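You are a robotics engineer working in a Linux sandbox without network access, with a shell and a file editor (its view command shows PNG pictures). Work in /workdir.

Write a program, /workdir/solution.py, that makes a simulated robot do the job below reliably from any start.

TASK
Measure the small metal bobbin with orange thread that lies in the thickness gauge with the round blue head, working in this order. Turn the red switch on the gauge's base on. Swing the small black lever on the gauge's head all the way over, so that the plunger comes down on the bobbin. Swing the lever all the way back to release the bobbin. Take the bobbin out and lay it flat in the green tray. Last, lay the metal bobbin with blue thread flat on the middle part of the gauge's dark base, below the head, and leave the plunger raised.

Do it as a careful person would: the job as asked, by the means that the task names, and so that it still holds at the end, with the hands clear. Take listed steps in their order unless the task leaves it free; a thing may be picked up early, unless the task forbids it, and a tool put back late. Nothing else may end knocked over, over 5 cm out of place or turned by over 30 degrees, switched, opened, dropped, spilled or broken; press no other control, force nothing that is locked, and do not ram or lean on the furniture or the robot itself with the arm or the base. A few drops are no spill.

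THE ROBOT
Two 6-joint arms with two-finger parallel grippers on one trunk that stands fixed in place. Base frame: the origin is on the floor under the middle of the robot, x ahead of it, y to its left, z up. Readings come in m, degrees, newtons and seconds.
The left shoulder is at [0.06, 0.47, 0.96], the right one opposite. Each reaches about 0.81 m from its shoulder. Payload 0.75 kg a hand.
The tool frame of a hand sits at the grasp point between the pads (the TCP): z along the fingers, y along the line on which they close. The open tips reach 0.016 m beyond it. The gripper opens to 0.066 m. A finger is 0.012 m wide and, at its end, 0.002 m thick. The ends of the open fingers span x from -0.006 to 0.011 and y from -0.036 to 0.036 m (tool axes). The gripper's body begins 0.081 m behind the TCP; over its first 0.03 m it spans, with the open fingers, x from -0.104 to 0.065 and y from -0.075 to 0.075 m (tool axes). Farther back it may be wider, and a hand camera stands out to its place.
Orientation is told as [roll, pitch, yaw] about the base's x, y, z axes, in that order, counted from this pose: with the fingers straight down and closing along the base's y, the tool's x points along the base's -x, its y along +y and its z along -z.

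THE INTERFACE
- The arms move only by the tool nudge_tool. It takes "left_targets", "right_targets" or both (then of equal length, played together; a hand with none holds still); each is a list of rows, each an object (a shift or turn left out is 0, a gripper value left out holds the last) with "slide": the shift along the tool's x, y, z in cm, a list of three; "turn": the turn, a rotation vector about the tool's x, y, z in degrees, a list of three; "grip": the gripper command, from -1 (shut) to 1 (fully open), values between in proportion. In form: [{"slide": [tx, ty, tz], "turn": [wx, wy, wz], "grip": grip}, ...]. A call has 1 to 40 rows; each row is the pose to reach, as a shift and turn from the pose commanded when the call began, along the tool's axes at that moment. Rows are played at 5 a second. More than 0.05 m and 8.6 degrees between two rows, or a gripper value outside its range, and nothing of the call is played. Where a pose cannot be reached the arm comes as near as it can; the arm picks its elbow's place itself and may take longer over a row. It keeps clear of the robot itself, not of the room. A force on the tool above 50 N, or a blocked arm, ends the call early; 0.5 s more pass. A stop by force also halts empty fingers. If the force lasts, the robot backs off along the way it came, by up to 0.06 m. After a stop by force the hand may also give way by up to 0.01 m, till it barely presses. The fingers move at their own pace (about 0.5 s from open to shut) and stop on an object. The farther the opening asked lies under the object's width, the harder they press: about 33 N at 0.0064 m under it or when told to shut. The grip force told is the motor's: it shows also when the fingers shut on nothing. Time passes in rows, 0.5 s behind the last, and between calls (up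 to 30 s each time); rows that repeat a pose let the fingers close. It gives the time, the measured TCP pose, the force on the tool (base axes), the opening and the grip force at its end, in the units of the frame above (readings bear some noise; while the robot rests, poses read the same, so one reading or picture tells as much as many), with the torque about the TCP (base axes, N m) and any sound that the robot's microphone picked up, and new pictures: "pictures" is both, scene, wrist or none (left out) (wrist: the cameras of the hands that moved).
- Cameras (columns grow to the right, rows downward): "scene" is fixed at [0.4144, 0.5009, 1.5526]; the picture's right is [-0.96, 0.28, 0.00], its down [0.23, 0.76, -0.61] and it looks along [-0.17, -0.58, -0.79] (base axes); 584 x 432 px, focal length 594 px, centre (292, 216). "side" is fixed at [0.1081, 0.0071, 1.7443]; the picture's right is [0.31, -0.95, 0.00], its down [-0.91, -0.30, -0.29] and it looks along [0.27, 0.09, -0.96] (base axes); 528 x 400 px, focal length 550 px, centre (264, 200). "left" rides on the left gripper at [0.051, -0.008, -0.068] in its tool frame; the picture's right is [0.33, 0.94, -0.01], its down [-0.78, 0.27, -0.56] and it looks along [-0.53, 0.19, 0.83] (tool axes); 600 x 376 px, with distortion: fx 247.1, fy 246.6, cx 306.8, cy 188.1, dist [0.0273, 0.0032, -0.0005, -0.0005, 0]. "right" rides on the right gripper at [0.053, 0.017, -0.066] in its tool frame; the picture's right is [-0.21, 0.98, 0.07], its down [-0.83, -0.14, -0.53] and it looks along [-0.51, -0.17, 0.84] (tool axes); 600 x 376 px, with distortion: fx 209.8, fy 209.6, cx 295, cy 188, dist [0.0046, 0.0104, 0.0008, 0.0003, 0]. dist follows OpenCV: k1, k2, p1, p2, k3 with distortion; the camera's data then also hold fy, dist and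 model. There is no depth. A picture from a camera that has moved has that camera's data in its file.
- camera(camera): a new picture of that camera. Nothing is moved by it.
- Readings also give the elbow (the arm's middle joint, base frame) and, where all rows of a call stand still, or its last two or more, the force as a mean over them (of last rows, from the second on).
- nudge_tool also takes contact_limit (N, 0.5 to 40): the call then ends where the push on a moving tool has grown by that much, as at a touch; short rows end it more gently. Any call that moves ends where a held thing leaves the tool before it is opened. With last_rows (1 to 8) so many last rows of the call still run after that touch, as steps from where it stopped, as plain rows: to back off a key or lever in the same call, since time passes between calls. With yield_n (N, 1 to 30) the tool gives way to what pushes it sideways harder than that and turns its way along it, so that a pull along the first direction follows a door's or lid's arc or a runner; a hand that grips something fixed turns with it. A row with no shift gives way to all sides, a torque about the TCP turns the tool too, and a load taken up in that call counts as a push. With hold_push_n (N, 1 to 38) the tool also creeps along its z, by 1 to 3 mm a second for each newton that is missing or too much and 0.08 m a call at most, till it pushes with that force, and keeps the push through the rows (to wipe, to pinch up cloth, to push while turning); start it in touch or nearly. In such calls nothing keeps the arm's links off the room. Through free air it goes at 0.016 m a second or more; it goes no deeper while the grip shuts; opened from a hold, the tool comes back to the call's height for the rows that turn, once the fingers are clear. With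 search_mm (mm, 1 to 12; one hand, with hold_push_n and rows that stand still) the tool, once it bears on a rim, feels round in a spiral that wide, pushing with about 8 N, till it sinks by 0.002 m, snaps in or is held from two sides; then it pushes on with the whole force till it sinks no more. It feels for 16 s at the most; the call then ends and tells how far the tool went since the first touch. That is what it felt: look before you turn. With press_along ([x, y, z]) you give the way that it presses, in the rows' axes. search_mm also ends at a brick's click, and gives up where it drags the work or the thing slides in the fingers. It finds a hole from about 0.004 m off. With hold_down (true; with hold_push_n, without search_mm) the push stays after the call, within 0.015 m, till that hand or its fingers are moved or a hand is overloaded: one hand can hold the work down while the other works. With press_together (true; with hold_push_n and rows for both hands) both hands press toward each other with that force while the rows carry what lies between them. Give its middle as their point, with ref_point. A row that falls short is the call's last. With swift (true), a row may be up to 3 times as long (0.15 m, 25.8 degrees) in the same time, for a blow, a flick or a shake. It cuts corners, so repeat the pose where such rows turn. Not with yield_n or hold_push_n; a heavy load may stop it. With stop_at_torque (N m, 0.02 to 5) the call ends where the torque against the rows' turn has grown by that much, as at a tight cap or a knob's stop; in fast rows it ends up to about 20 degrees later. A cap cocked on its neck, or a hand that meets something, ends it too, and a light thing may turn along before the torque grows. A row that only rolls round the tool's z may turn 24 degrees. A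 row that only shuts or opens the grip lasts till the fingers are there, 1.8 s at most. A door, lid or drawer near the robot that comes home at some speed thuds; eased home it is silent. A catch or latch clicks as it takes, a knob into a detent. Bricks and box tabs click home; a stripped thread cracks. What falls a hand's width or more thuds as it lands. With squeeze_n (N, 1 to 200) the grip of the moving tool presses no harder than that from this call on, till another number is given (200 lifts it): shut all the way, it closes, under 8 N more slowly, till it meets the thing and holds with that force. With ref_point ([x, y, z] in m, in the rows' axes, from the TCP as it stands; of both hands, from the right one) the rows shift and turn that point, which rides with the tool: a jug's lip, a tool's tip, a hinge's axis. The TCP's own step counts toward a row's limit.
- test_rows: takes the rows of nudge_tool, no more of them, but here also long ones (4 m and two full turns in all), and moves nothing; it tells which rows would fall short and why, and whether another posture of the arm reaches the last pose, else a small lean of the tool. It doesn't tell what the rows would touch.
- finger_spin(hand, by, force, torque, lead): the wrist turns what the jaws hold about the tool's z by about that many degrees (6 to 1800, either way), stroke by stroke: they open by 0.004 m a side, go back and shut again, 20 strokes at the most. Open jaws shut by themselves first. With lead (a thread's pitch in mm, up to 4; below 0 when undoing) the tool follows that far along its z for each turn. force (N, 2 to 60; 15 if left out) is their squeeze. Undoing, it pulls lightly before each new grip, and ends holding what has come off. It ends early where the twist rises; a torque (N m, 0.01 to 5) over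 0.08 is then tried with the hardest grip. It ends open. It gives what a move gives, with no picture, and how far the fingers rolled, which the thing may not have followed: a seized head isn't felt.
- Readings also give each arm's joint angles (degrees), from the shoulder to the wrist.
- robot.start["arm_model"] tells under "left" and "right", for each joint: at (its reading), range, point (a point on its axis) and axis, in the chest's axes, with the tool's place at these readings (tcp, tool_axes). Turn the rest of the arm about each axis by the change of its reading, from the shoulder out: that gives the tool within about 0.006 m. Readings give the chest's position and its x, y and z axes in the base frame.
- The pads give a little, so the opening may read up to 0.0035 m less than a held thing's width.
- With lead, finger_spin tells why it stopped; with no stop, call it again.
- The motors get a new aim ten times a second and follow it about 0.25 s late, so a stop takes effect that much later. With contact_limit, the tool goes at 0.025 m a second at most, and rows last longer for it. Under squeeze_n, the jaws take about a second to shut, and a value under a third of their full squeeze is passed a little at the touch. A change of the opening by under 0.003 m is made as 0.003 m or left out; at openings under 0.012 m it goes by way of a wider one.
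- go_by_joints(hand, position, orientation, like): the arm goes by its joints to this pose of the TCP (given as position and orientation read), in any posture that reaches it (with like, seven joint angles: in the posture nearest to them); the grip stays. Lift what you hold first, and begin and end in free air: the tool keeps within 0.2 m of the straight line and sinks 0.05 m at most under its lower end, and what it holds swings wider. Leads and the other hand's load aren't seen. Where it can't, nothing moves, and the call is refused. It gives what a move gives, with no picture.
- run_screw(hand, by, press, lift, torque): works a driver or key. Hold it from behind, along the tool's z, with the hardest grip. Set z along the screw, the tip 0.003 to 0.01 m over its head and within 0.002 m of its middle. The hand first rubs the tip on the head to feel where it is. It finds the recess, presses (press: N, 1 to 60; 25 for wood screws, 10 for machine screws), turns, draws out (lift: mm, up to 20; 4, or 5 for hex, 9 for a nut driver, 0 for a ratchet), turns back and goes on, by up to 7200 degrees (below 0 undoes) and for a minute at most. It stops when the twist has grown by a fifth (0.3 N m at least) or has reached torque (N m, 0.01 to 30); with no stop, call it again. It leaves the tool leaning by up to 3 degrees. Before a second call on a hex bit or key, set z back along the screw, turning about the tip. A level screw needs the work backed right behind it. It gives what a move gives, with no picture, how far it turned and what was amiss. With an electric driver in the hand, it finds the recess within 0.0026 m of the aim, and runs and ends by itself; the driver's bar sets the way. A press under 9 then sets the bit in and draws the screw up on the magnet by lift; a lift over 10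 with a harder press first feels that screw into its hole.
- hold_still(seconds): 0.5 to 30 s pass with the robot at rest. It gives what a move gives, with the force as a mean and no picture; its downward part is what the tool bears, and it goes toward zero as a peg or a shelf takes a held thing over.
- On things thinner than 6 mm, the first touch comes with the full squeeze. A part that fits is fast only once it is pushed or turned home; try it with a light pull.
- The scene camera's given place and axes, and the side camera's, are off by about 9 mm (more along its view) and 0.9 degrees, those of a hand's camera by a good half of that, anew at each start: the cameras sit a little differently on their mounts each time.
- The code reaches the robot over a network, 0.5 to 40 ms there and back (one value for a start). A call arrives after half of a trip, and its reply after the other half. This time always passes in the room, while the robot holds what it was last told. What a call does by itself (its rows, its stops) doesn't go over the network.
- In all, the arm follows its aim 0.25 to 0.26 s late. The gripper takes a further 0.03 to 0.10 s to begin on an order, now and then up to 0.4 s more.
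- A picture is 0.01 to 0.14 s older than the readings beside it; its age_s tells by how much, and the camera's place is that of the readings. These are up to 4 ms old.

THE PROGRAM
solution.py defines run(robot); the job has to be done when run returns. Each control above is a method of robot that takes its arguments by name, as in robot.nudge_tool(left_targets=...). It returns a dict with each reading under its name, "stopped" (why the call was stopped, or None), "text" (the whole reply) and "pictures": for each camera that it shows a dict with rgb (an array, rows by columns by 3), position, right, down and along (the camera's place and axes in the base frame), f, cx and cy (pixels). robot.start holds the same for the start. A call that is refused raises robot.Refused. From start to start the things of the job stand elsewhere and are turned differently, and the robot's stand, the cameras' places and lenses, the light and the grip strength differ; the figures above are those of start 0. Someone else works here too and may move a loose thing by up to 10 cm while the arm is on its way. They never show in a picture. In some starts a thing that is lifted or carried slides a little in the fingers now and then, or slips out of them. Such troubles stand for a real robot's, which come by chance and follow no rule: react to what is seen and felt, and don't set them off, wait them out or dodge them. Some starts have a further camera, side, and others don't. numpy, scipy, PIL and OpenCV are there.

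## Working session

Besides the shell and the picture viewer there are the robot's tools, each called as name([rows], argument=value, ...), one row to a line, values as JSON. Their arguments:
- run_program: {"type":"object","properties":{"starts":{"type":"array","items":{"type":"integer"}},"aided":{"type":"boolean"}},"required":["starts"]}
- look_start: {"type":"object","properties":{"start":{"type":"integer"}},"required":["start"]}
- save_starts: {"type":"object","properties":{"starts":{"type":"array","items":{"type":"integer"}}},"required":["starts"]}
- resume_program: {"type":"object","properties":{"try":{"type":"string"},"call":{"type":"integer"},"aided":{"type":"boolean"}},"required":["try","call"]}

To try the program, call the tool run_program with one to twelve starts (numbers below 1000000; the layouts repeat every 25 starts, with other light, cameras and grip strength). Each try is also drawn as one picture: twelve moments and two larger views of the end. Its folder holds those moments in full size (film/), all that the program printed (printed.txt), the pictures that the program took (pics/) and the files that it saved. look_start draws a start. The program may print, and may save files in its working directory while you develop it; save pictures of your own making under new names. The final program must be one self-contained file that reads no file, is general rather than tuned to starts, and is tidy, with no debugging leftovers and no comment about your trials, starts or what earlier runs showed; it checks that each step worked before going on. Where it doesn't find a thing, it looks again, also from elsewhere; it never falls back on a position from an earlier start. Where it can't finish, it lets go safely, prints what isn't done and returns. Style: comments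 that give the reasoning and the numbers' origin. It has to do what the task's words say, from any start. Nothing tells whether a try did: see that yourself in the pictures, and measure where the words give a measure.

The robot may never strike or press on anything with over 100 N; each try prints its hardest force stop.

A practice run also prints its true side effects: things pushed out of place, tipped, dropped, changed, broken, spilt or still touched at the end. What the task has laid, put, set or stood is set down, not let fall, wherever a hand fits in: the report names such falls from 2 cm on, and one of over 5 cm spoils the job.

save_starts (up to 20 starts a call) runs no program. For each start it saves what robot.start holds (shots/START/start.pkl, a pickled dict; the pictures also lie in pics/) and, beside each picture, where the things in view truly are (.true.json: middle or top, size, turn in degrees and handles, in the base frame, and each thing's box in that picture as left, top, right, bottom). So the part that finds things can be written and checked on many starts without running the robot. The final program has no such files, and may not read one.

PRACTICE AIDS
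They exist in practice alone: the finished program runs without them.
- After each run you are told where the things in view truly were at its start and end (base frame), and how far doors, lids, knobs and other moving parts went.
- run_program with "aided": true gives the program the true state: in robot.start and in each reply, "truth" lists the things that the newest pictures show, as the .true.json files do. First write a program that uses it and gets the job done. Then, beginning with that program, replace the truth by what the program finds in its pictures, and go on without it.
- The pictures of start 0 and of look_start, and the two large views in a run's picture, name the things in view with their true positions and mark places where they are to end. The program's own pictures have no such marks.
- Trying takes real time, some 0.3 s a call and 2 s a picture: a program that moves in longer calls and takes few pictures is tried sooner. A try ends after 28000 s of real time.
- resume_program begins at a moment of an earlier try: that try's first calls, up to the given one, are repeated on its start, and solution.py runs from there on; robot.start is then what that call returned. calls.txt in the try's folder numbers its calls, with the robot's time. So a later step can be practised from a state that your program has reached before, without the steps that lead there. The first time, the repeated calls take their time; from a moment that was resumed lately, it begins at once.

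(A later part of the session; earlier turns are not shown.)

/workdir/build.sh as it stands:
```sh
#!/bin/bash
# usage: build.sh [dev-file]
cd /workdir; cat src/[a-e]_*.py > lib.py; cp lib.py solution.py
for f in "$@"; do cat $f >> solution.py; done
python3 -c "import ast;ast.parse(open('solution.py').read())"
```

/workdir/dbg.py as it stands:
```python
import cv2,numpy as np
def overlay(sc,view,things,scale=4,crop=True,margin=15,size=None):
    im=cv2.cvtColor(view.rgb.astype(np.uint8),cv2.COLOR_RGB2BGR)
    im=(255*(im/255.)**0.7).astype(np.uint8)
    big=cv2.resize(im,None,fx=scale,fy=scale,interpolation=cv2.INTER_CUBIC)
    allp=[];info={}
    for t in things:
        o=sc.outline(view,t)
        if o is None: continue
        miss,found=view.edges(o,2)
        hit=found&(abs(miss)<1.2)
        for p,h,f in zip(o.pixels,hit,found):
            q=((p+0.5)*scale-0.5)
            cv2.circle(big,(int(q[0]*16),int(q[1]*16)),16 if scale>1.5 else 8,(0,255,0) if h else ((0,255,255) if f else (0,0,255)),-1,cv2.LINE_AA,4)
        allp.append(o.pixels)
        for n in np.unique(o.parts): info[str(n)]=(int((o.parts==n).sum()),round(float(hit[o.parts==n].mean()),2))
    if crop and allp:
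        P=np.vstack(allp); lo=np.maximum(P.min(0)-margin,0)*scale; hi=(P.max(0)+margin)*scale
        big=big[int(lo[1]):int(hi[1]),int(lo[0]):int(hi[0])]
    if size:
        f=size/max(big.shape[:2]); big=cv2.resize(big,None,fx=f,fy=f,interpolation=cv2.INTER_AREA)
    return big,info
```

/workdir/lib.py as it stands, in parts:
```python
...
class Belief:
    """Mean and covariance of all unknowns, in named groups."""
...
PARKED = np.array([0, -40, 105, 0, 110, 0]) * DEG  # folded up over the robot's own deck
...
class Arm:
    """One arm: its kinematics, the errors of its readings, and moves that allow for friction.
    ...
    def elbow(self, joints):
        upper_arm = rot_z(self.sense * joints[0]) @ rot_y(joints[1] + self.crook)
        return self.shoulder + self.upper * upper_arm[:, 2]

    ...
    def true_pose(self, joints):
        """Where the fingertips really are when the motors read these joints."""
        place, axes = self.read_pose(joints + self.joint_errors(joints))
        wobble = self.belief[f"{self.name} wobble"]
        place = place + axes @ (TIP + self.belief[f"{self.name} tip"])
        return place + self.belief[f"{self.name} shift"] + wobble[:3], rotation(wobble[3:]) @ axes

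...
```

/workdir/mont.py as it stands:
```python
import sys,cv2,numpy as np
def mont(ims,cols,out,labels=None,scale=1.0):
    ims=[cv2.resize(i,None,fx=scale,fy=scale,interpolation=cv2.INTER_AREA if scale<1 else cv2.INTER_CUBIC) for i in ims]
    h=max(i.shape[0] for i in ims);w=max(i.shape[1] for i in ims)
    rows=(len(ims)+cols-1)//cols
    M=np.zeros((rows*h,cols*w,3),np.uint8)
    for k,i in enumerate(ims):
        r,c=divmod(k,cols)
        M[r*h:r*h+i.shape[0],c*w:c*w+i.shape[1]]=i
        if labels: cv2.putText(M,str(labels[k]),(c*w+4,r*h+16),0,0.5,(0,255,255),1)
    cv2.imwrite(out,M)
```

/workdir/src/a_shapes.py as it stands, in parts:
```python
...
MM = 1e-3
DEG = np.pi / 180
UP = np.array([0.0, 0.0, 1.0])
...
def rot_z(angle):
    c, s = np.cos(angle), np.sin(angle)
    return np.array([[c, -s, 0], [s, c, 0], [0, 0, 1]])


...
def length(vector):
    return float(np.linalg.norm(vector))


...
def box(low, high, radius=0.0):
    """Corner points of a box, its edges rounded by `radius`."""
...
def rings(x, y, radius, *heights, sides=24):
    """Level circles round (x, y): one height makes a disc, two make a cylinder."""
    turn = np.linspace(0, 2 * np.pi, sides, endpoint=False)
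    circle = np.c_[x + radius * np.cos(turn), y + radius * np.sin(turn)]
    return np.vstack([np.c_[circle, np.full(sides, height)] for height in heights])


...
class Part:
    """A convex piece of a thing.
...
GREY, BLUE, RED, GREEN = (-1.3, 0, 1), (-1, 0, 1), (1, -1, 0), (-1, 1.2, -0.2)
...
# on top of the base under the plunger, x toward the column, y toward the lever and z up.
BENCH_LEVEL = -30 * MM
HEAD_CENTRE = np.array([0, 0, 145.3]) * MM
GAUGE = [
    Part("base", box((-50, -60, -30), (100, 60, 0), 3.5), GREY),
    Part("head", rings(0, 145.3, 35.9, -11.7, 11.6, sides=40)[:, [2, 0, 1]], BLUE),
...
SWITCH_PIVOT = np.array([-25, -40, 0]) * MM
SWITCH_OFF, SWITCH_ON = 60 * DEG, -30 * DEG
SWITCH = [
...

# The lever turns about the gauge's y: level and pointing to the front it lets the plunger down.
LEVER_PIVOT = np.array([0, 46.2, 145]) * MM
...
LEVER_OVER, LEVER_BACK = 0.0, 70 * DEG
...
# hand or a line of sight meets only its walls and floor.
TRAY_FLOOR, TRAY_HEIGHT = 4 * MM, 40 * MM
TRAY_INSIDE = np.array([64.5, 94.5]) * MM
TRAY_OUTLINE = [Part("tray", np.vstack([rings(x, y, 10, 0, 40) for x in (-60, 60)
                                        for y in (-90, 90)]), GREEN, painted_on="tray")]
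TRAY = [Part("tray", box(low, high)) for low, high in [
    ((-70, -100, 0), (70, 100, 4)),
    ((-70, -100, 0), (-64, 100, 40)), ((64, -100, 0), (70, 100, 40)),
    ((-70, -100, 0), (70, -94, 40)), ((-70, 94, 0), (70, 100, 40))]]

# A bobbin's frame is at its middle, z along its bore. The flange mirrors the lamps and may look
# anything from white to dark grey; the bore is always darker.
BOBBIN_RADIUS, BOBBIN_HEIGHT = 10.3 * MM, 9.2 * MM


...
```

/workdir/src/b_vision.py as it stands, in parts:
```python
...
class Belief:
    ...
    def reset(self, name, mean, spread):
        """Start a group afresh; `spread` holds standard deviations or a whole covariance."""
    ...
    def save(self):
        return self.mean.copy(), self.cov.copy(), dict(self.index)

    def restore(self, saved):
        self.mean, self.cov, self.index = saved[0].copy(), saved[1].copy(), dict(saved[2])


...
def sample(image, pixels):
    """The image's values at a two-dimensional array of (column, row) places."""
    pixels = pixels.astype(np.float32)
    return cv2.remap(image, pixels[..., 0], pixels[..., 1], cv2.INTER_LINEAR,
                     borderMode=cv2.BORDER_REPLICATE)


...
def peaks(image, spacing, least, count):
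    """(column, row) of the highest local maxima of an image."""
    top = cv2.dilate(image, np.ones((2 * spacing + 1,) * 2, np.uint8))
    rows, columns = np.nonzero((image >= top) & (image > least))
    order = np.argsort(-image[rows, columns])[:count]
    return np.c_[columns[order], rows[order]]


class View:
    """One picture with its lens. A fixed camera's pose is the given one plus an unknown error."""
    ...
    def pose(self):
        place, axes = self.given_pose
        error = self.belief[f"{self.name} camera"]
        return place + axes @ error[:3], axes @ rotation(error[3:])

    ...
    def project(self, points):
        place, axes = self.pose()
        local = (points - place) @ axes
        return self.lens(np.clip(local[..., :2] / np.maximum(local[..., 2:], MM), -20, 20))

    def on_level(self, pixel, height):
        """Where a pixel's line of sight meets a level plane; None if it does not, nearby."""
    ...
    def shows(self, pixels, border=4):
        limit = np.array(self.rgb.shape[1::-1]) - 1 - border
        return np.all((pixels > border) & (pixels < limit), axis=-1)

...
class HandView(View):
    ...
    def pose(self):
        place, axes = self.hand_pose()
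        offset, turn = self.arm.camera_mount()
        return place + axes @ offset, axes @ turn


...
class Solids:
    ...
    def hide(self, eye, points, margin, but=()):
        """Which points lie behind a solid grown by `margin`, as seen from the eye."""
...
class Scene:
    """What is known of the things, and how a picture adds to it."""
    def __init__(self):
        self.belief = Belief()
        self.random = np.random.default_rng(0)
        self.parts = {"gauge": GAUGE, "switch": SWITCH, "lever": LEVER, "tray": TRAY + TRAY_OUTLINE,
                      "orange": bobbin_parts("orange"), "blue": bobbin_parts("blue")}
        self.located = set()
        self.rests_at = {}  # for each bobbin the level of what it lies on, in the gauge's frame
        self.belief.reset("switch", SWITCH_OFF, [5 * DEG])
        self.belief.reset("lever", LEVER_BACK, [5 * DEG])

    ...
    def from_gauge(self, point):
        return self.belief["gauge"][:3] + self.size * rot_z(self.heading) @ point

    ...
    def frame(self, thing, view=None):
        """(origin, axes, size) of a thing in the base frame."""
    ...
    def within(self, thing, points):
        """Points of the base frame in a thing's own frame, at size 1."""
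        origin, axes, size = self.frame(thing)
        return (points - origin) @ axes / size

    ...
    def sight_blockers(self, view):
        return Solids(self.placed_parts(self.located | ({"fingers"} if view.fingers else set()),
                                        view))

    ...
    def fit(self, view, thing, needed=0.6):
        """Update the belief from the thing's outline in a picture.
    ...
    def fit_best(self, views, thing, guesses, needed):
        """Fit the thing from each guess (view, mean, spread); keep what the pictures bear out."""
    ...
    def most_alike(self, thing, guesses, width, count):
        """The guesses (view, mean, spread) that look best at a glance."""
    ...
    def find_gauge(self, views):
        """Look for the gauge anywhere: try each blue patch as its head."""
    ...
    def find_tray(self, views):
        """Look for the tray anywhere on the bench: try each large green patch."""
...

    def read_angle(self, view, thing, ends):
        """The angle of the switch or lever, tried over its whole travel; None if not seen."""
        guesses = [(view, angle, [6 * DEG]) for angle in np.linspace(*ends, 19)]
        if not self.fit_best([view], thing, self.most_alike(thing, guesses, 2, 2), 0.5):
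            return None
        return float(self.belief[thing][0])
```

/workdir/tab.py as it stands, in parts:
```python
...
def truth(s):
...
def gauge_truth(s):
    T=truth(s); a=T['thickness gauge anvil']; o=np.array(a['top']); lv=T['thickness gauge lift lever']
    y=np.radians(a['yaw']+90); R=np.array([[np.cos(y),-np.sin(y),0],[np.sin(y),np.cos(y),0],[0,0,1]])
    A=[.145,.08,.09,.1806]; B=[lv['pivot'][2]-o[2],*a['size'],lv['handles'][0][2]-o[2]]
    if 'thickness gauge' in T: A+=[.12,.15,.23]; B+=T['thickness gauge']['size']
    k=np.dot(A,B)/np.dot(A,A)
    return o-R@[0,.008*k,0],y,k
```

```bash
cd /workdir && export OMP_NUM_THREADS=1 && python3 - <<'EOF'
p='src/a_shapes.py'; s=open(p).read()
a=s.index('SWITCH_OFF, SWITCH_ON'); b=s.index('# The lever turns about')
s=s[:a]+'''SWITCH_OFF, SWITCH_ON = 45 * DEG, -45 * DEG
SWITCH = [Part("blade", box((-8, -5, 3), (8, 5, 23.5), 2.5))]
SWITCH_MARK = np.array([(radius, 0, 24.2) for radius in (3, 4, 5, 6, 7)]) * MM

'''+s[b:]
a=s.index('TRAY_FLOOR, TRAY_HEIGHT'); b=s.index("# A bobbin's frame")
s=s[:a]+'''TRAY_FLOOR, TRAY_HEIGHT = 4 * MM, 40 * MM
TRAY_INSIDE = np.array([64.5, 94.5]) * MM
TRAY = [
    Part("wall", np.vstack([rings(x, y, radius, height, sides=16)
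                            for x in np.linspace(-61, 61, 4) for y in np.linspace(-91, 91, 5)
                            for radius, height in ((5.2, 1.5), (8.1, 39.6))]),
         GREEN, painted_on="floor"),
    Part("floor", box((-66, -96, 0), (66, 96, 4))),
] + [Part("wall", box(low, high)) for low, high in [
    ((-70, -100, 0), (-64, 100, 40)), ((64, -100, 0), (70, 100, 40)),
    ((-70, -100, 0), (70, -94, 40)), ((-70, 94, 0), (70, 100, 40))]]

'''+s[b:]
s=s.replace('''HEAD_CENTRE = np.array([0, 0, 145.3]) * MM
''','''HEAD_CENTRE = np.array([0, 0, 145.3]) * MM
BASE_CENTRE, BASE_HALF = np.array([25, 0, 0]) * MM, np.array([75, 60]) * MM
''')
open(p,'w').write(s)
p='src/b_vision.py'; s=open(p).read()
s=s.replace('"tray": TRAY + TRAY_OUTLINE,','"tray": TRAY,')
a=s.index('    def read_angle(')
s=s[:a]+'''    def read_lever(self, view):
        """The lever's angle, tried over its whole travel; None if it is not seen."""
        guesses = [(view, angle, [6 * DEG]) for angle in np.linspace(LEVER_OVER, LEVER_BACK, 19)]
        if not self.fit_best([view], "lever", self.most_alike("lever", guesses, 2, 2), 0.5):
            return None
        return float(self.belief["lever"][0])

    def read_switch(self, view):
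        """The switch's angle by its white mark on the red blade; None if that is not seen."""
        angles = np.arange(SWITCH_ON - 15 * DEG, SWITCH_OFF + 15 * DEG, DEG)
        origin, axes, size = self.frame("gauge")

        def line(aside):
            turned = np.array([(SWITCH_MARK + (0, aside, 0)) @ rot_z(angle).T for angle in angles])
            return origin + size * (SWITCH_PIVOT + turned) @ axes.T

        mark, left, right = (sample(view.log, view.project(line(aside * MM))).mean(axis=1)
                             for aside in (0, 2.8, -2.8))
        whiteness = (mark - (left + right) / 2)[:, 1] * ((left + right) @ RED > 0.6)
        best = whiteness.argmax()
        hidden = self.sight_blockers(view).hide(view.pose()[0], line(0)[best], MM, but=["blade"])
        if whiteness[best] < 0.25 or hidden.any():
            return None
        angle = np.average(angles, weights=np.maximum(whiteness - 0.6 * whiteness[best], 0))
        self.belief.reset("switch", angle, [3 * DEG])
        return float(angle)

    def support(self, place):
        """What a bobbin at this place would lie on, and the level of that in the gauge's frame."""
        if np.all(np.abs(self.within("gauge", place) - BASE_CENTRE)[:2] < BASE_HALF):
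            return "base", 0.0
        if "tray" in self.located and np.all(np.abs(self.within("tray", place)[:2]) < TRAY_INSIDE):
            return "floor", BENCH_LEVEL + TRAY_FLOOR
        return "bench", BENCH_LEVEL

    def discs(self, view, centre, radius, level):
        """(merit, place) of even discs with a dark middle, of a bobbin's size, round a centre.

        The picture is redrawn as seen from above, so that one set of rings suits all places.
        """
        cell = 1.2 * MM
        ticks = np.arange(-radius, radius, cell * self.size)
        grid = np.stack(np.broadcast_arrays(centre[0] + ticks, centre[1] + ticks[:, None],
                                            self.height(level + BOBBIN_HEIGHT)), axis=-1)
        pixels = view.project(grid)
        plan = sample(view.log, pixels)
        distance = np.hypot(*np.mgrid[-12:13, -12:13]) * cell / MM

        def ring(image, inner, outer):
            kernel = ((distance >= inner) & (distance < outer)).astype(np.float32)
            return cv2.filter2D(image, -1, kernel / kernel.sum())

        flange = ring(plan, 5, 8.3)
        uneven = np.sqrt(np.abs(ring(plan ** 2, 5, 8.3) - flange ** 2).mean(axis=2))
        bore = (flange - ring(plan, 0, 2)).mean(axis=2)
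        rim = np.linalg.norm(flange - ring(plan, 11.5, 14), axis=2)
        merit = np.minimum(bore, 1.5 * rim) / (uneven + 0.04) * view.shows(pixels)
        return [(merit[row, column], grid[row, column]) for column, row in peaks(merit, 6, 1.5, 6)]

    def thread_colour(self, view, name):
        """The colour of the thread on the bobbin's near side; None if that is not in sight."""
        middle, eye = self.frame(name)[0], view.pose()[0]
        toward = (eye - middle) * (1, 1, 0) / length((eye - middle)[:2])
        outward = np.array([rot_z(turn * DEG) @ toward for turn in range(-30, 31, 10)])
        outward *= self.size * BOBBIN_RADIUS
        top = middle + self.size * BOBBIN_HEIGHT / 2 * UP
        thread, rim, flange = (view.project(points) for points in
                               (middle + outward, top + outward, top + 0.65 * outward))
        hidden = self.sight_blockers(view).hide(eye, middle + outward, MM, but=[name])
        if length((thread - rim)[3]) < 2 or hidden.mean() > 0.4 or not view.shows(thread).all():
            return None
        # The steel is grey, so comparing with it takes out the camera's colour cast.
        tint = np.median(sample(view.log, thread[None]) - sample(view.log, flange[None]), axis=1)
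        red, green, blue = tint[0]
        if blue - red > 0.2 and blue - green > 0.1:
            return "blue"
        return "orange" if red - blue > 0.35 and red - green > 0.2 else "other"

    def find_bobbin(self, name, views, centre, radius):
        """Look for a bobbin lying flat within `radius` of a place."""
        found = [(merit, place, view) for view in views for level in (0.0, BENCH_LEVEL)
                 for merit, place in self.discs(view, centre, radius + 15 * MM, level)
                 if abs(self.support(place)[1] - level) < 10 * MM
                 and length((place - centre)[:2]) < radius]
        others = [self.frame(other)[0] for other in self.located & {"orange", "blue"} - {name}]
        before = self.belief.save(), dict(self.rests_at), set(self.located)
        for _, place, view in sorted(found, key=lambda disc: -disc[0]):
            if any(length((place - other)[:2]) < 18 * MM for other in others):
                continue
            self.rests_at[name] = self.support(place)[1]
            self.located.add(name)
            place = view.on_level(view.project(place), self.height(self.rests_at[name] + BOBBIN_HEIGHT))
            self.belief.reset(name, place[:2], [8 * MM] * 2)
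            if (self.fit(view, name) or 0) >= 0.6 and self.thread_colour(view, name) in (name, None):
                return True
            self.belief.restore(before[0])
        self.rests_at, self.located = before[1:]
        return False
'''
open(p,'w').write(s)
EOF
./build.sh; cat > t_bob.py <<'EOF'
import sys,time,pickle,os
from lib import *
from tab import truth,gauge_truth
from dbg import overlay
from mont import mont
np.set_printoptions(precision=0,suppress=True,linewidth=200)
for s in eval(sys.argv[1]):
    st=pickle.load(open(f'shots/{s}/start.pkl','rb')); sc=Scene(); views=[]
    for c in ['scene','side']:
        sc.belief.reset(f'{c} camera',0,[6*MM,6*MM,10*MM]+[.6*DEG]*3); views.append(View(sc.belief,c,st['pictures'][c]))
    sc.find_gauge(views); tr=sc.find_tray(views); o,yaw,k=gauge_truth(s); T=truth(s)
    bs=[np.array(t['centre']) for kk,t in T.items() if kk.startswith('bobbin[') and 0.04<np.linalg.norm(np.array(t['centre'])-o)<0.3]
    want={'blue':(bs[0]-o)@rot_z(yaw)/k,'orange':np.array([0,.008,0])}
    out=[]; t0=time.time()
    for v in views:
        for n in ('orange','blue'):
            sv=sc.belief.save(); c=sc.from_gauge(np.zeros(3))
            D=sc.discs(v,c,0.4 if n=='blue' else .07,BENCH_LEVEL if n=='blue' else 0)
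            good=[m for m,p in D if length((sc.within('gauge',p)-want[n])[:2])<0.012]; bad=[m for m,p in D if length((sc.within('gauge',p)-want[n])[:2])>=0.012 and (n=='orange' or sc.support(p)[0]!='base')]
            ok=sc.find_bobbin(n,[v],c,0.4 if n=='blue' else 0.06)
            out.append(f"{n[0]}:{length((sc.within('gauge',sc.frame(n)[0])-want[n])[:2])*1000:3.0f}" if ok else f'{n[0]}:  -'); out[-1]+=f' ({max(good+[0]):.1f}/{max(bad+[0]):.1f})'
        sc.located-={'orange','blue'}
    print(s,[round(sc.fit(v,'tray',2) or 0,2) for v in views] if tr else None,*out,round(time.time()-t0,1))
EOF
python3 t_bob.py 'range(21)' > /tmp/a.txt & OMP_NUM_THREADS=1 python3 t_bob.py '[21,22,23,24,25,26,27,28,29,33,35,36,38,39,42,46,103,208,314,421]' > /tmp/b.txt; wait; cat /tmp/a.txt /tmp/b.txt
```

```text
0 [0.89, 0.38] o:  0 (7.7/1.7) b:  1 (6.8/8.2) o:  - (7.8/3.3) b:  1 (17.8/5.4) 1.9
1 [1.0, 0.73] o:  - (4.1/2.1) b:  6 (5.4/2.8) o:  - (3.1/3.2) b:  0 (8.0/4.5) 1.2
2 [1.0, 0.93] o:  6 (10.4/1.6) b:  3 (5.8/7.3) o:  - (0.0/1.8) b:  2 (35.5/36.2) 1.8
3 [1.0, 0.86] o:  - (7.6/2.2) b:509 (5.2/7.4) o:  - (0.0/3.9) b:  1 (31.2/6.6) 1.8
4 [1.0, 0.73] o:  - (18.6/2.1) b:146 (6.6/4.7) o:  - (0.0/2.3) b:  2 (28.2/4.3) 1.8
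5 [0.85, 1.0] o:  - (0.0/1.6) b:  1 (13.9/12.9) o:  1 (17.6/1.7) b:  6 (8.3/7.1) 1.2
6 [1.0, 0.93] o:  0 (15.1/2.4) b:  7 (6.0/7.3) o:  - (0.0/1.9) b:  2 (8.1/9.0) 1.3
7 [1.0, 0.48] o:  0 (13.2/1.7) b:280 (5.9/9.2) o:  - (2.8/2.7) b:  1 (20.0/6.8) 1.8
8 [0.75, 0.99] o:  - (8.3/1.7) b:  1 (16.5/4.2) o: 18 (2.6/0.0) b:416 (3.9/2.9) 1.8
9 [0.7, 0.99] o:  - (3.1/1.7) b:  2 (11.3/7.2) o: 13 (2.7/1.8) b:313 (4.3/3.6) 1.8
10 [1.0, 0.81] o:  0 (8.5/1.8) b:421 (11.8/6.7) o:  - (0.0/3.5) b:  1 (5.9/3.7) 1.9
11 [0.97, 1.0] o:  - (3.8/2.1) b:  - (0.0/11.5) o:  - (12.2/2.4) b:  2 (32.1/9.5) 1.3
12 [0.95, 1.0] o:  - (1.9/1.8) b:  1 (7.7/6.3) o:  - (6.1/1.9) b:  7 (3.2/3.1) 2.0
13 [0.96, 0.45] o:  - (6.5/1.6) b:  4 (5.5/3.9) o:  - (3.2/4.5) b:  1 (37.6/29.0) 2.0
14 [1.0, 0.97] o:  0 (15.5/1.9) b:  - (0.0/7.6) o:  - (3.3/2.9) b:  - (6.7/12.7) 1.4
15 [1.0, 0.84] o:  - (18.8/1.8) b:311 (3.6/5.9) o:  - (1.9/1.7) b:  4 (4.9/5.7) 1.4
16 [0.96, 0.99] o:  - (3.7/1.6) b:135 (4.9/2.8) o:  - (5.6/2.1) b:292 (4.4/5.8) 1.8
17 [0.92, 1.0] o:  0 (5.9/1.5) b:  0 (14.8/6.0) o:  0 (5.8/3.2) b:  0 (7.8/7.6) 1.3
18 [0.95, 0.98] o:  - (8.2/3.1) b:  1 (35.6/6.0) o:  - (8.0/2.0) b:  8 (10.0/4.9) 1.9
19 [0.59, 0.95] o:  - (7.1/3.9) b:  1 (19.7/4.8) o:  0 (12.0/1.8) b:  2 (12.4/6.3) 2.0
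20 [0.99, 0.98] o:  - (0.0/14.2) b:  1 (15.7/9.2) o:  0 (14.0/2.5) b:  6 (6.1/7.9) 1.3
21 [1.0, 0.88] o:  1 (7.3/1.8) b:  3 (5.4/3.5) o:  - (1.5/1.8) b:  3 (12.9/6.1) 1.2
22 [0.97, 1.0] o:  - (3.1/1.6) b:  4 (8.1/5.3) o:  - (4.9/3.7) b:  9 (4.3/7.7) 1.5
23 [0.63, 0.72] o:  - (3.0/3.2) b:  1 (20.0/18.7) o:  - (7.8/0.0) b:  2 (10.1/6.9) 1.8
24 [0.94, 1.0] o:  - (2.8/3.0) b:  2 (15.2/13.3) o:  - (14.8/2.0) b:  7 (6.0/5.4) 1.8
25 [0.31, 0.9] o:  - (13.4/1.9) b:  1 (28.8/42.6) o:  - (5.1/1.7) b:173 (9.8/3.9) 1.8
26 [0.94, 0.72] o:  - (10.3/1.8) b:  6 (4.1/7.2) o:  - (4.7/4.3) b:  2 (14.6/6.2) 1.2
27 [1.0, 0.93] o:  0 (7.4/0.0) b:  2 (5.5/7.9) o:  - (0.0/1.8) b:  1 (9.4/12.2) 1.8
28 [1.0, 0.81] o:  0 (10.8/2.1) b:  2 (8.6/6.6) o:  - (0.0/1.7) b:  2 (16.1/10.4) 1.8
29 [1.0, 0.92] o:  - (12.3/2.8) b:  2 (8.3/8.1) o:  - (3.2/2.1) b:  2 (2.6/6.4) 1.8
33 [0.98, 0.82] o:  1 (5.9/1.6) b:  3 (6.3/5.2) o:  - (0.0/2.8) b:  1 (6.9/4.7) 1.7
35 [0.76, 1.0] o:  - (8.7/0.0) b:  6 (9.1/4.0) o:  0 (12.3/3.3) b:  9 (5.7/6.3) 2.0
36 [0.99, 0.95] o:  - (10.4/2.1) b:  2 (18.7/8.0) o:  - (3.4/1.7) b:486 (0.0/9.4) 1.4
38 [0.8, 0.86] o:  - (4.7/1.8) b:  2 (15.2/8.2) o:  - (1.9/1.8) b:  3 (27.9/19.9) 2.1
39 [0.96, 0.87] o:  - (5.9/4.6) b:  5 (6.1/6.3) o:  - (4.2/0.0) b:  1 (9.4/5.5) 1.5
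42 [1.0, 0.98] o:  - (3.8/0.0) b:142 (4.7/4.2) o:  - (7.3/1.8) b:  1 (8.6/5.3) 1.4
46 [0.97, 1.0] o:  - (4.4/2.8) b:346 (19.1/16.1) o:  - (7.7/1.6) b:200 (5.2/4.3) 1.3
103 [0.98, 0.93] o:  - (7.5/2.7) b:133 (4.8/7.1) o:  - (3.2/2.0) b:319 (19.3/13.5) 2.0
208 [0.99, 0.94] o:  1 (7.8/0.0) b:  3 (8.2/8.3) o:  - (0.0/3.4) b:  1 (7.5/5.6) 1.8
314 [1.0, 0.91] o:  - (7.3/2.0) b:  2 (6.3/5.3) o:  - (1.7/2.0) b:  2 (33.7/6.8) 1.4
421 [0.96, 1.0] o:  - (5.6/1.7) b:  2 (22.0/7.7) o:  8 (6.4/3.0) b:  8 (4.4/4.1) 1.4
```

```bash
cd /workdir && export OMP_NUM_THREADS=1 && cat > mkset.py <<'EOF'
import sys,time,pickle,os
from lib import *
from tab import truth,gauge_truth
from mont import mont
pos=[];neg=[];lp=[];ln=[];ora=[];lo=[]
for s in sorted(int(x) for x in os.listdir('shots')):
    st=pickle.load(open(f'shots/{s}/start.pkl','rb')); sc=Scene(); views=[]
    for c in ['scene','side']:
        sc.belief.reset(f'{c} camera',0,[6*MM,6*MM,10*MM]+[.6*DEG]*3); views.append(View(sc.belief,c,st['pictures'][c]))
    sc.find_gauge(views); o,yaw,k=gauge_truth(s); T=truth(s)
    bs=[np.array(t['centre']) for kk,t in T.items() if kk.startswith('bobbin[') and 0.04<np.linalg.norm(np.array(t['centre'])-o)<0.3]
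    want=(bs[0]-o)@rot_z(yaw)/k
    def crop(v,p):
        px=v.project(p); return cv2.resize(cv2.getRectSubPix(v.rgb,(30,30),tuple(map(float,px))),(90,90),interpolation=cv2.INTER_CUBIC).clip(0,255).astype(np.uint8)[...,::-1]
    for v in views:
        pos.append(crop(v,sc.from_gauge(want))); lp.append(f'{s}{v.name[1]}')
        for m,p in sc.discs(v,sc.from_gauge(np.zeros(3)),0.4,BENCH_LEVEL):
            g=sc.within('gauge',p)
            if length((g-want)[:2])>=0.015 and sc.support(p)[0]!='base' and m>3.5 and length(g[:2])<0.4 and g[0]<0.12: neg.append((m,crop(v,p),f'{g[0]*100:.0f},{g[1]*100:.0f}'))
neg.sort(key=lambda x:-x[0]); print(len(neg))
mont(pos+[np.zeros((90,90,3),np.uint8)]*(-len(pos)%16)+[n[1] for n in neg[:48]],16,'pics/m1.jpg',lp+['']*(-len(pos)%16)+[n[2] for n in neg[:48]])
EOF
python3 mkset.py
```

```text
45
```

View /workdir/pics/m1.jpg

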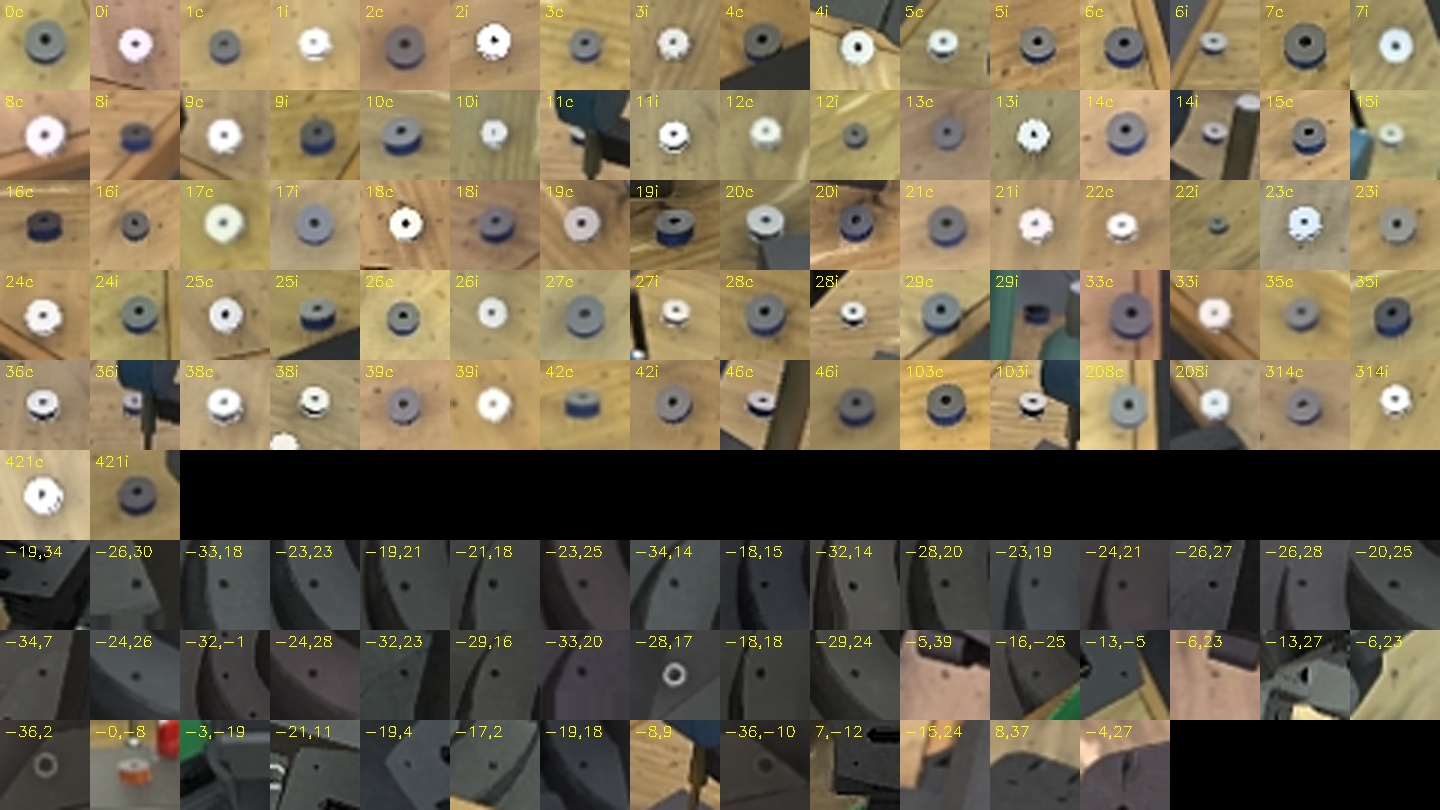

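```bash
cd /workdir && export OMP_NUM_THREADS=1 && python3 - <<'EOF'
p='src/b_vision.py'; s=open(p).read()
a=s.index('        rim = np.linalg.norm(flange - ring(plan, 11.5'); b=s.index('    def thread_colour')
s=s[:a]+'''        # A harmonic mean is high only if the disc stands out on every side, unlike a screw hole.
        soft = cv2.blur(plan, (3, 3))
        rim = 8 / sum(1 / (0.03 + np.linalg.norm(flange - np.roll(soft, shift, (0, 1)), axis=2))
                      for shift in rings(0, 0, 11, 0, sides=8)[:, :2].round().astype(int))
        merit = np.clip(bore, 0, 0.25) * np.minimum(rim, 0.6) / (uneven + 0.06) * view.shows(pixels)
        return [(merit[row, column], grid[row, column]) for column, row in peaks(merit, 6, 0.15, 8)]

    def bobbin_spots(self, name, views, centre, radius):
        """Places within `radius` of a centre where the bobbin may lie, the likeliest first."""
        others = [self.frame(other)[0] for other in self.located & {"orange", "blue"} - {name}]
        spots = [(merit, place) for view in views for level in (0.0, BENCH_LEVEL)
                 for merit, place in self.discs(view, centre, radius + 15 * MM, level)
                 if abs(self.support(place)[1] - level) < 10 * MM
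                 and length((place - centre)[:2]) < radius
                 and self.within("gauge", place)[0] > BENCH_FRONT
                 and all(length((place - other)[:2]) > 18 * MM for other in others)]
        return [place for _, place in sorted(spots, key=lambda spot: -spot[0])]

    def expect_bobbin(self, name, place):
        self.rests_at[name] = self.support(place)[1]
        self.located.add(name)
        self.belief.reset(name, place[:2], [5 * MM] * 2)

'''+s[b:]
a=s.index('    def find_bobbin(')
s=s[:a]+'''    def find_bobbin(self, name, view, centre, radius):
        """Look from close by for the bobbin: lying flat, and with thread of its colour."""
        belief, rests_at, located = self.belief.save(), dict(self.rests_at), set(self.located)
        for place in self.bobbin_spots(name, [view], centre, radius)[:4]:
            self.expect_bobbin(name, place)
            if (self.fit(view, name) or 0) >= 0.6 and self.thread_colour(view, name) in (name, None):
                return True
            self.belief.restore(belief)
        self.rests_at, self.located = rests_at, located
        return False
'''
open(p,'w').write(s)
p='src/a_shapes.py'; s=open(p).read()
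s=s.replace('BENCH_LEVEL = -30 * MM\n','BENCH_LEVEL, BENCH_FRONT = -30 * MM, -200 * MM\n')
open(p,'w').write(s)
EOF
./build.sh; cat > t_bob.py <<'EOF'
import sys,time,pickle,os
from lib import *
from tab import truth,gauge_truth
np.set_printoptions(precision=0,suppress=True,linewidth=200)
for s in eval(sys.argv[1]):
    st=pickle.load(open(f'shots/{s}/start.pkl','rb')); sc=Scene(); views=[]
    for c in ['scene','side']:
        sc.belief.reset(f'{c} camera',0,[6*MM,6*MM,10*MM]+[.6*DEG]*3); views.append(View(sc.belief,c,st['pictures'][c]))
    sc.find_gauge(views); tr=sc.find_tray(views); o,yaw,k=gauge_truth(s); T=truth(s)
    bs=[np.array(t['centre']) for kk,t in T.items() if kk.startswith('bobbin[') and 0.04<np.linalg.norm(np.array(t['centre'])-o)<0.3]
    want=(bs[0]-o)@rot_z(yaw)/k
    out=[]; t0=time.time()
    for v in views:
            c=sc.from_gauge(np.zeros(3))
            D=[(m,sc.within('gauge',p),p) for m,p in sc.discs(v,c,0.4,BENCH_LEVEL)]
            good=[m for m,g,p in D if length((g-want)[:2])<0.015]; bad=[(round(float(m),2),(g[:2]*100).round().tolist()) for m,g,p in D if length((g-want)[:2])>=0.015 and sc.support(p)[0]!='base' and g[0]>BENCH_FRONT and length(g)<.4]
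            out.append(f'{max(good+[0]):.2f}/{bad[:1]}')
    print(s,*out,round(time.time()-t0,1),end=' | ')
EOF
python3 t_bob.py 'range(21)' > /tmp/a.txt & OMP_NUM_THREADS=1 python3 t_bob.py '[21,22,23,24,25,26,27,28,29,33,35,36,38,39,42,46,103,208,314,421]' > /tmp/b.txt; wait; cat /tmp/a.txt /tmp/b.txt; echo
cat > cal3.py <<'EOF'
exec(open('cal2.py').read())
np.set_printoptions(precision=1,suppress=True,linewidth=200)
for i,(s,sc,v,sv) in enumerate(data):
    if i%2: continue
    sc.belief.restore(sv); sc.located-={'orange','blue'}; c=sc.from_gauge(np.zeros(3)); out=[]
    for n in ('orange','blue'):
        ok=sc.find_bobbin(n,v,c,0.06 if n=='orange' else .3)
        out.append(f"{sc.within('gauge',sc.frame(n)[0])[:2]*1000} {sc.fit(v,n,2):.2f} {sc.thread_colour(v,n)}" if ok else '-')
    a=sc.read_switch(v); l=sc.read_lever(v)
    print(i,s,f'{length(c-v.pose()[0]):.2f}',*out,a and round(a/DEG),l and round(l/DEG))
EOF
python3 cal3.py
```

```text
0 1.19/[(0.55, [22.0, -3.0])] 2.30/[(0.73, [16.0, -0.0])] 0.6 | 1 1.24/[(0.56, [3.0, -13.0])] 2.36/[(0.63, [0.0, 39.0])] 0.4 | 2 1.12/[(0.57, [31.0, -10.0])] 2.44/[(0.62, [22.0, -3.0])] 0.6 | 3 1.08/[(0.77, [26.0, -23.0])] 2.16/[(0.52, [29.0, 11.0])] 0.6 | 4 1.39/[(0.56, [31.0, 8.0])] 1.97/[(0.68, [-10.0, 26.0])] 0.7 | 5 1.96/[(0.58, [22.0, -3.0])] 1.14/[(0.56, [27.0, -28.0])] 0.4 | 6 1.69/[(0.58, [-3.0, -7.0])] 1.78/[(0.64, [16.0, 33.0])] 0.4 | 7 1.49/[(0.49, [15.0, -25.0])] 2.03/[(0.72, [-12.0, 19.0])] 0.6 | 8 2.35/[(0.58, [-19.0, 25.0])] 1.33/[(0.67, [-7.0, -1.0])] 0.6 | 9 2.31/[(0.7, [29.0, 12.0])] 1.50/[(0.63, [26.0, -23.0])] 0.6 | 10 1.28/[(0.65, [20.0, -25.0])] 2.13/[(0.57, [28.0, 23.0])] 0.6 | 11 0.00/[(0.63, [17.0, 33.0])] 2.35/[(0.75, [30.0, 9.0])] 0.4 | 12 2.12/[(0.63, [20.0, -23.0])] 0.97/[(0.58, [-4.0, -7.0])] 0.6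 | 13 0.80/[(0.57, [31.0, -10.0])] 2.27/[(0.61, [-14.0, 7.0])] 0.6 | 14 1.36/[(0.5, [2.0, -9.0])] 1.50/[(0.71, [1.0, -38.0])] 0.4 | 15 1.37/[(0.62, [22.0, -3.0])] 1.69/[(0.74, [18.0, 29.0])] 0.4 | 16 1.33/[(0.72, [-19.0, 14.0])] 1.15/[(0.55, [32.0, -8.0])] 0.5 | 17 2.24/[(0.64, [29.0, 11.0])] 1.20/[(0.6, [4.0, -37.0])] 0.4 | 18 2.15/[(0.71, [29.0, 14.0])] 1.20/[] 0.6 | 19 1.97/[(0.74, [14.0, 16.0])] 1.23/[(0.59, [31.0, -9.0])] 0.6 | 20 1.99/[(0.65, [29.0, 15.0])] 0.97/[(0.6, [29.0, 10.0])] 0.4 | 21 1.46/[(0.56, [29.0, 10.0])] 2.29/[(0.66, [29.0, 11.0])] 0.5 | 22 2.01/[(0.66, [20.0, -22.0])] 0.73/[(0.72, [-8.0, -6.0])] 0.5 | 23 2.21/[(0.72, [29.0, 10.0])] 1.33/[(0.56, [32.0, -8.0])] 0.6 | 24 2.32/[(0.63, [29.0, 7.0])] 1.24/[(0.63, [2.0, -16.0])] 0.6 | 25 1.95/[(0.61, [-15.0, -19.0])] 1.17/[(0.63, [33.0, 8.0])] 0.7 | 26 1.33/[(0.72, [39.0, -6.0])] 2.11/[(0.63, [39.0, -6.0])] 0.4 | 27 1.02/[(0.49, [-4.0, -7.0])] 1.62/[(0.6, [18.0, -1.0])] 0.6 | 28 1.45/[(0.56, [30.0, 7.0])] 1.54/[(0.6, [22.0, -3.0])] 0.6 | 29 1.55/[(0.62, [29.0, 11.0])] 0.69/[(1.39, [-7.0, -1.0])] 0.6 | 33 1.16/[(0.58, [29.0, 10.0])] 2.25/[(0.66, [29.0, 15.0])] 0.5 | 35 1.25/[(0.59, [30.0, 23.0])] 1.63/[(0.51, [8.0, -29.0])] 0.6 | 36 1.81/[(0.53, [-18.0, 26.0])] 0.80/[(0.79, [17.0, 33.0])] 0.4 | 38 2.40/[(0.66, [30.0, 23.0])] 2.13/[(0.58, [-13.0, -3.0])] 0.6 | 39 0.98/[(0.67, [29.0, 15.0])] 2.32/[(0.61, [1.0, 39.0])] 0.4 | 42 0.95/[(1.28, [-0.0, -8.0])] 1.13/[(0.6, [11.0, -2.0])] 0.4 | 46 1.46/[(0.71, [22.0, -3.0])] 1.25/[(0.59, [19.0, -27.0])] 0.4 | 103 1.66/[(0.85, [-2.0, -7.0])] 1.58/[(0.59, [22.0, -3.0])] 0.6 | 208 1.28/[(0.58, [-14.0, -29.0])] 2.15/[(0.67, [29.0, 9.0])] 0.5 | 314 1.01/[(0.61, [-6.0, -2.0])] 2.34/[(0.67, [29.0, 22.0])] 0.5 | 421 2.42/[(0.64, [29.0, 21.0])] 1.38/[(0.61, [28.0, -27.0])] 0.4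 | 
{'name': 'green work tray', 'top': [0.508, -0.22, 0.839], 'size': [0.135, 0.198], 'yaw': 108.0}
0 0 0.34 - [-106.1  163.8] 1.00 None 52 None
2 0 0.29 [-0.4  8.1] 1.00 orange [-106.8  163.9] 1.00 blue 46 70
4 0 0.28 - - None None
6 0 0.26 - [-106.7  163.8] 1.00 blue 48 None
8 0 0.26 [-0.  8.] 1.00 None - 38 70
10 0 0.30 [-0.   7.8] 1.00 None - None 70
12 0 0.24 [0.1 7.9] 0.94 None [-106.2  163.8] 1.00 blue None 70
14 0 0.33 [0.  8.2] 0.96 orange [-107.1  164.4] 1.00 None 47 70
16 0 0.31 - [-106.8  163.5] 1.00 blue None 70
18 0 0.32 - [-107.2  164.3] 1.00 blue None 70
20 0 0.27 [-0.2  8.1] 1.00 orange [-106.7  164.3] 1.00 blue None 71
22 0 0.30 [0.4 7.9] 1.00 None - 40 70
24 0 0.29 [0.3 8. ] 0.94 None - 41 70
26 0 0.33 [-0.2  8.1] 1.00 orange - 44 63
28 6 0.25 [-0.4  8. ] 1.00 orange [-122.8  138.2] 1.00 blue None None
30 6 0.29 [-0.2  8.2] 1.00 orange [-123.1  138.2] 1.00 blue None 71
32 6 0.27 [-0.6  8. ] 1.00 orange [-123.3  137.5] 1.00 blue 49 None
34 6 0.25 [-0.3  8. ] 1.00 orange [-123.1  137.6] 1.00 blue 58 69
36 6 0.33 [-0.4  8. ] 1.00 orange [-122.7  138. ] 1.00 blue 48 70
38 6 0.32 [0.1 7.8] 0.94 None - None 70
40 6 0.30 [-0.4  8. ] 1.00 orange - None 70
42 6 0.24 [-0.3  8.1] 1.00 orange - None 66
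44 6 0.27 [-0.4  8. ] 1.00 orange [-122.7  137.8] 1.00 blue None 51
46 6 0.25 [-0.3  7.8] 1.00 orange [-122.7  137.5] 1.00 blue 52 70
48 6 0.26 [-0.2  8. ] 1.00 orange - None 36
50 6 0.33 - - 41 70
52 6 0.25 [0.4 8.2] 1.00 None - 44 None
54 6 0.30 [0.  8.1] 1.00 orange - 45 68
56 10 0.31 - [-48.4 140.5] 1.00 blue 49 70
58 10 0.28 [-0.3  8.1] 1.00 orange - None 70
60 10 0.30 [-0.2  8.1] 1.00 orange [-48.6 140.3] 1.00 blue 48 69
62 10 0.28 [-0.2  7.9] 1.00 orange [-48.4 140. ] 1.00 blue 45 70
64 10 0.26 [-0.1  7.9] 1.00 orange [-48.6 140.1] 1.00 blue 43 70
66 10 0.34 - - 43 69
68 10 0.35 [0.4 7.9] 1.00 None [ 197.8 -213.5] 0.73 blue 43 70
70 22 0.33 [-0.3  7.9] 1.00 orange - 43 70
72 22 0.31 [-0.4  8.2] 1.00 orange - 45 None
74 22 0.27 [-0.3  8.1] 1.00 orange [-14.6 207.3] 1.00 blue 48 69
76 22 0.33 [-0.2  8.1] 1.00 orange [-14.7 207.2] 1.00 blue 42 63
78 22 0.34 [-0.3  7. ] 1.00 None [-15.2 205.1] 1.00 None 38 70
80 22 0.24 [-0.   7.8] 1.00 orange [-14.6 206.7] 1.00 blue 44 None
82 22 0.29 [-0.2  8. ] 1.00 orange [ 210.8 -216.3] 1.00 blue 45 70
```

```bash
cd /workdir && export OMP_NUM_THREADS=1 && python3 - <<'EOF'
import pickle,numpy as np
st=pickle.load(open('shots/0/start.pkl','rb'))
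print(st['arm_model']['left']['range'],st['arm_model']['right']['range'])
print([k for k in st])
start,log=pickle.load(open('runs/004_start6/log.pkl','rb'))
for h,q,r in log[3:5]:
    print(q, r['text'][:900])
print(sorted({round(r[f'{h}_grip_width'],4) for h,q,r in log if r and not isinstance(r,str) and f'{h}_grip_width' in r}))
from lib import *
class R: pass
r=R(); r.start=st
for n in ('left','right'):
    a=Arm(r,n,Belief()); print(a.upper,a.fore,a.hand,a.crook/DEG,a.true_pose(PARKED),a.elbow(PARKED))
EOF
grep -n grip runs/004_start6/calls.txt | cut -c1-200 | head -5; head -c 600 runs/004_start6/calls.txt
```

```text
[[-175.0, 175.0], [-104.0, 70.0], [0.0, 0.0], [2.0, 178.0], [-175.0, 175.0], [-105.0, 126.0], [-175.0, 175.0]] [[-175.0, 175.0], [-104.0, 70.0], [0.0, 0.0], [2.0, 178.0], [-175.0, 175.0], [-105.0, 126.0], [-175.0, 175.0]]
['stopped', 'text', 'time_s', 'left_position', 'left_orientation', 'left_contact_force', 'left_moment', 'left_grip_width', 'left_grasp_force', 'left_joint angles', 'left_elbow', 'right_position', 'right_orientation', 'right_contact_force', 'right_moment', 'right_grip_width', 'right_grasp_force', 'right_joint angles', 'right_elbow', 'chest position', 'chest axes', 'pictures', 'arm_model']
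[ 0.83889902  0.32264681  1.62421888 -0.02737431  0.41019516  0.19898095] time_s: 12.7
left_position: [0.3305, 0.4703, 1.1574]
left_orientation: [0.0, -7.7, -0.1]
left_contact_force: [-2.3, 0.9, 1.2]
left_moment: [0.08, 0.27, 0.02]
left_grip_width: 0.066
left_grasp_force: 0.1
left_joint angles: [-0.1, -19.0, 0.0, 91.1, 0.0, 100.3, -0.2]
left_elbow: [0.0181, 0.47, 1.2632]
right_position: [0.4449, -0.0489, 0.9679]
right_orientation: [9.2, -43.3, 33.8]
right_contact_force: [1.3, 1.1, 4.7]
right_moment: [-0.3, 0.17, -0.04]
right_grip_width: 0.043
right_grasp_force: 0.2
right_joint angles: [47.7, 18.9, 0.0, 93.2, -1.1, 23.8, 11.1]
right_elbow: [0.1629, -0.356, 1.2243]
right joints allow a turn about the tool's z of: [160.0, -180.0]
chest position: [-0.0, -0.0001, 0.9601]
chest axes: [[1.0, 0.0, 0.0], [0.0, 1.0, 0.0], [0.0, 0.0, 1.0]]
[ 0.84762567  0.31741083  1.61898289 -0.03610095  0.41892181  0.18850898] time_s: 13.4
left_position: [0.3305, 0.4703, 1.1574]
left_orientation: [0.0, -7.7, -0.1]
left_contact_force: [-3.7, 1.7, 2.2]
left_moment: [0.06, 0.28, -0.01]
left_grip_width: 0.066
left_grasp_force: 0.1
left_joint angles: [-0.1, -19.0, 0.0, 91.1, 0.0, 100.3, -0.2]
left_elbow: [0.0181, 0.47, 1.2632]
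right_position: [0.4404, -0.0459, 0.9673]
right_orientation: [7.6, -43.3, 36.2]
right_contact_force: [-4.1, -7.8, -1.7]
right_moment: [0.36, -0.19, -0.04]
right_grip_width: 0.043
right_grasp_force: 0.0
right_joint angles: [48.4, 18.9, 0.0, 93.2, -2.0, 24.1, 10.7]
right_elbow: [0.1619, -0.355, 1.2251]
right joints allow a turn about the tool's z of: [160.0, -180.0]
chest position: [-0.0, -0.0001, 0.9601]
chest axes: [[1.0, 0.0, 0.0], [0.0, 1.0, 0.0], [0.0, 0.0, 1.0]]
[0.0228, 0.023, 0.0427, 0.043, 0.0432, 0.0655, 0.0658, 0.066]
0.30588452069367617 0.29993309253898615 0.19981171136847808 11.233993524402337 (array([0.20046325, 0.4699    , 1.14073748]), array([[-0.9961947 ,  0.        ,  0.08715574],
       [ 0.        ,  1.        ,  0.        ],
       [-0.08715574,  0.        , -0.9961947 ]])) [-0.08710193  0.4699      1.22823603]
0.30591381139137863 0.29992435713026044 0.19971747544969617 11.231284452148266 (array([ 0.20042035, -0.4701    ,  1.14084638]), array([[-0.9961947 ,  0.        ,  0.08715574],
       [ 0.        ,  1.        ,  0.        ],
       [-0.08715574,  0.        , -0.9961947 ]])) [-0.08712871 -0.4701      1.22825475]
1 1.4 s go_by_joints
2 2.3 s go_by_joints
3 8.1 s nudge_tool
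4 10.0 s nudge_tool
5 12.0 s hold_still
6 12.7 s nudge_tool
7 13.4 s nudge_tool
8 14.3 s nudge_tool
9 15.0 s nudge_tool
10 15.7 s nudge_tool
11 16.4 s nudge_tool
12 17.2 s nudge_tool
13 17.9 s nudge_tool
14 18.6 s nudge_tool
15 19.3 s nudge_tool
16 20.1 s nudge_tool
17 20.8 s nudge_tool
18 21.6 s nudge_tool
19 22.3 s nudge_tool
20 24.7 s nudge_tool
21 28.6 s nudge_tool
22 31.9 s nudge_tool
23 34.9 s nudge_tool
24 36.9 s hold_still
25 37.6 s nudge_tool
26 38.3 s nudge_tool
27 39.2 s nudge_tool
28 40.2 s nudge_tool
29 40.9 s nudge_tool
```

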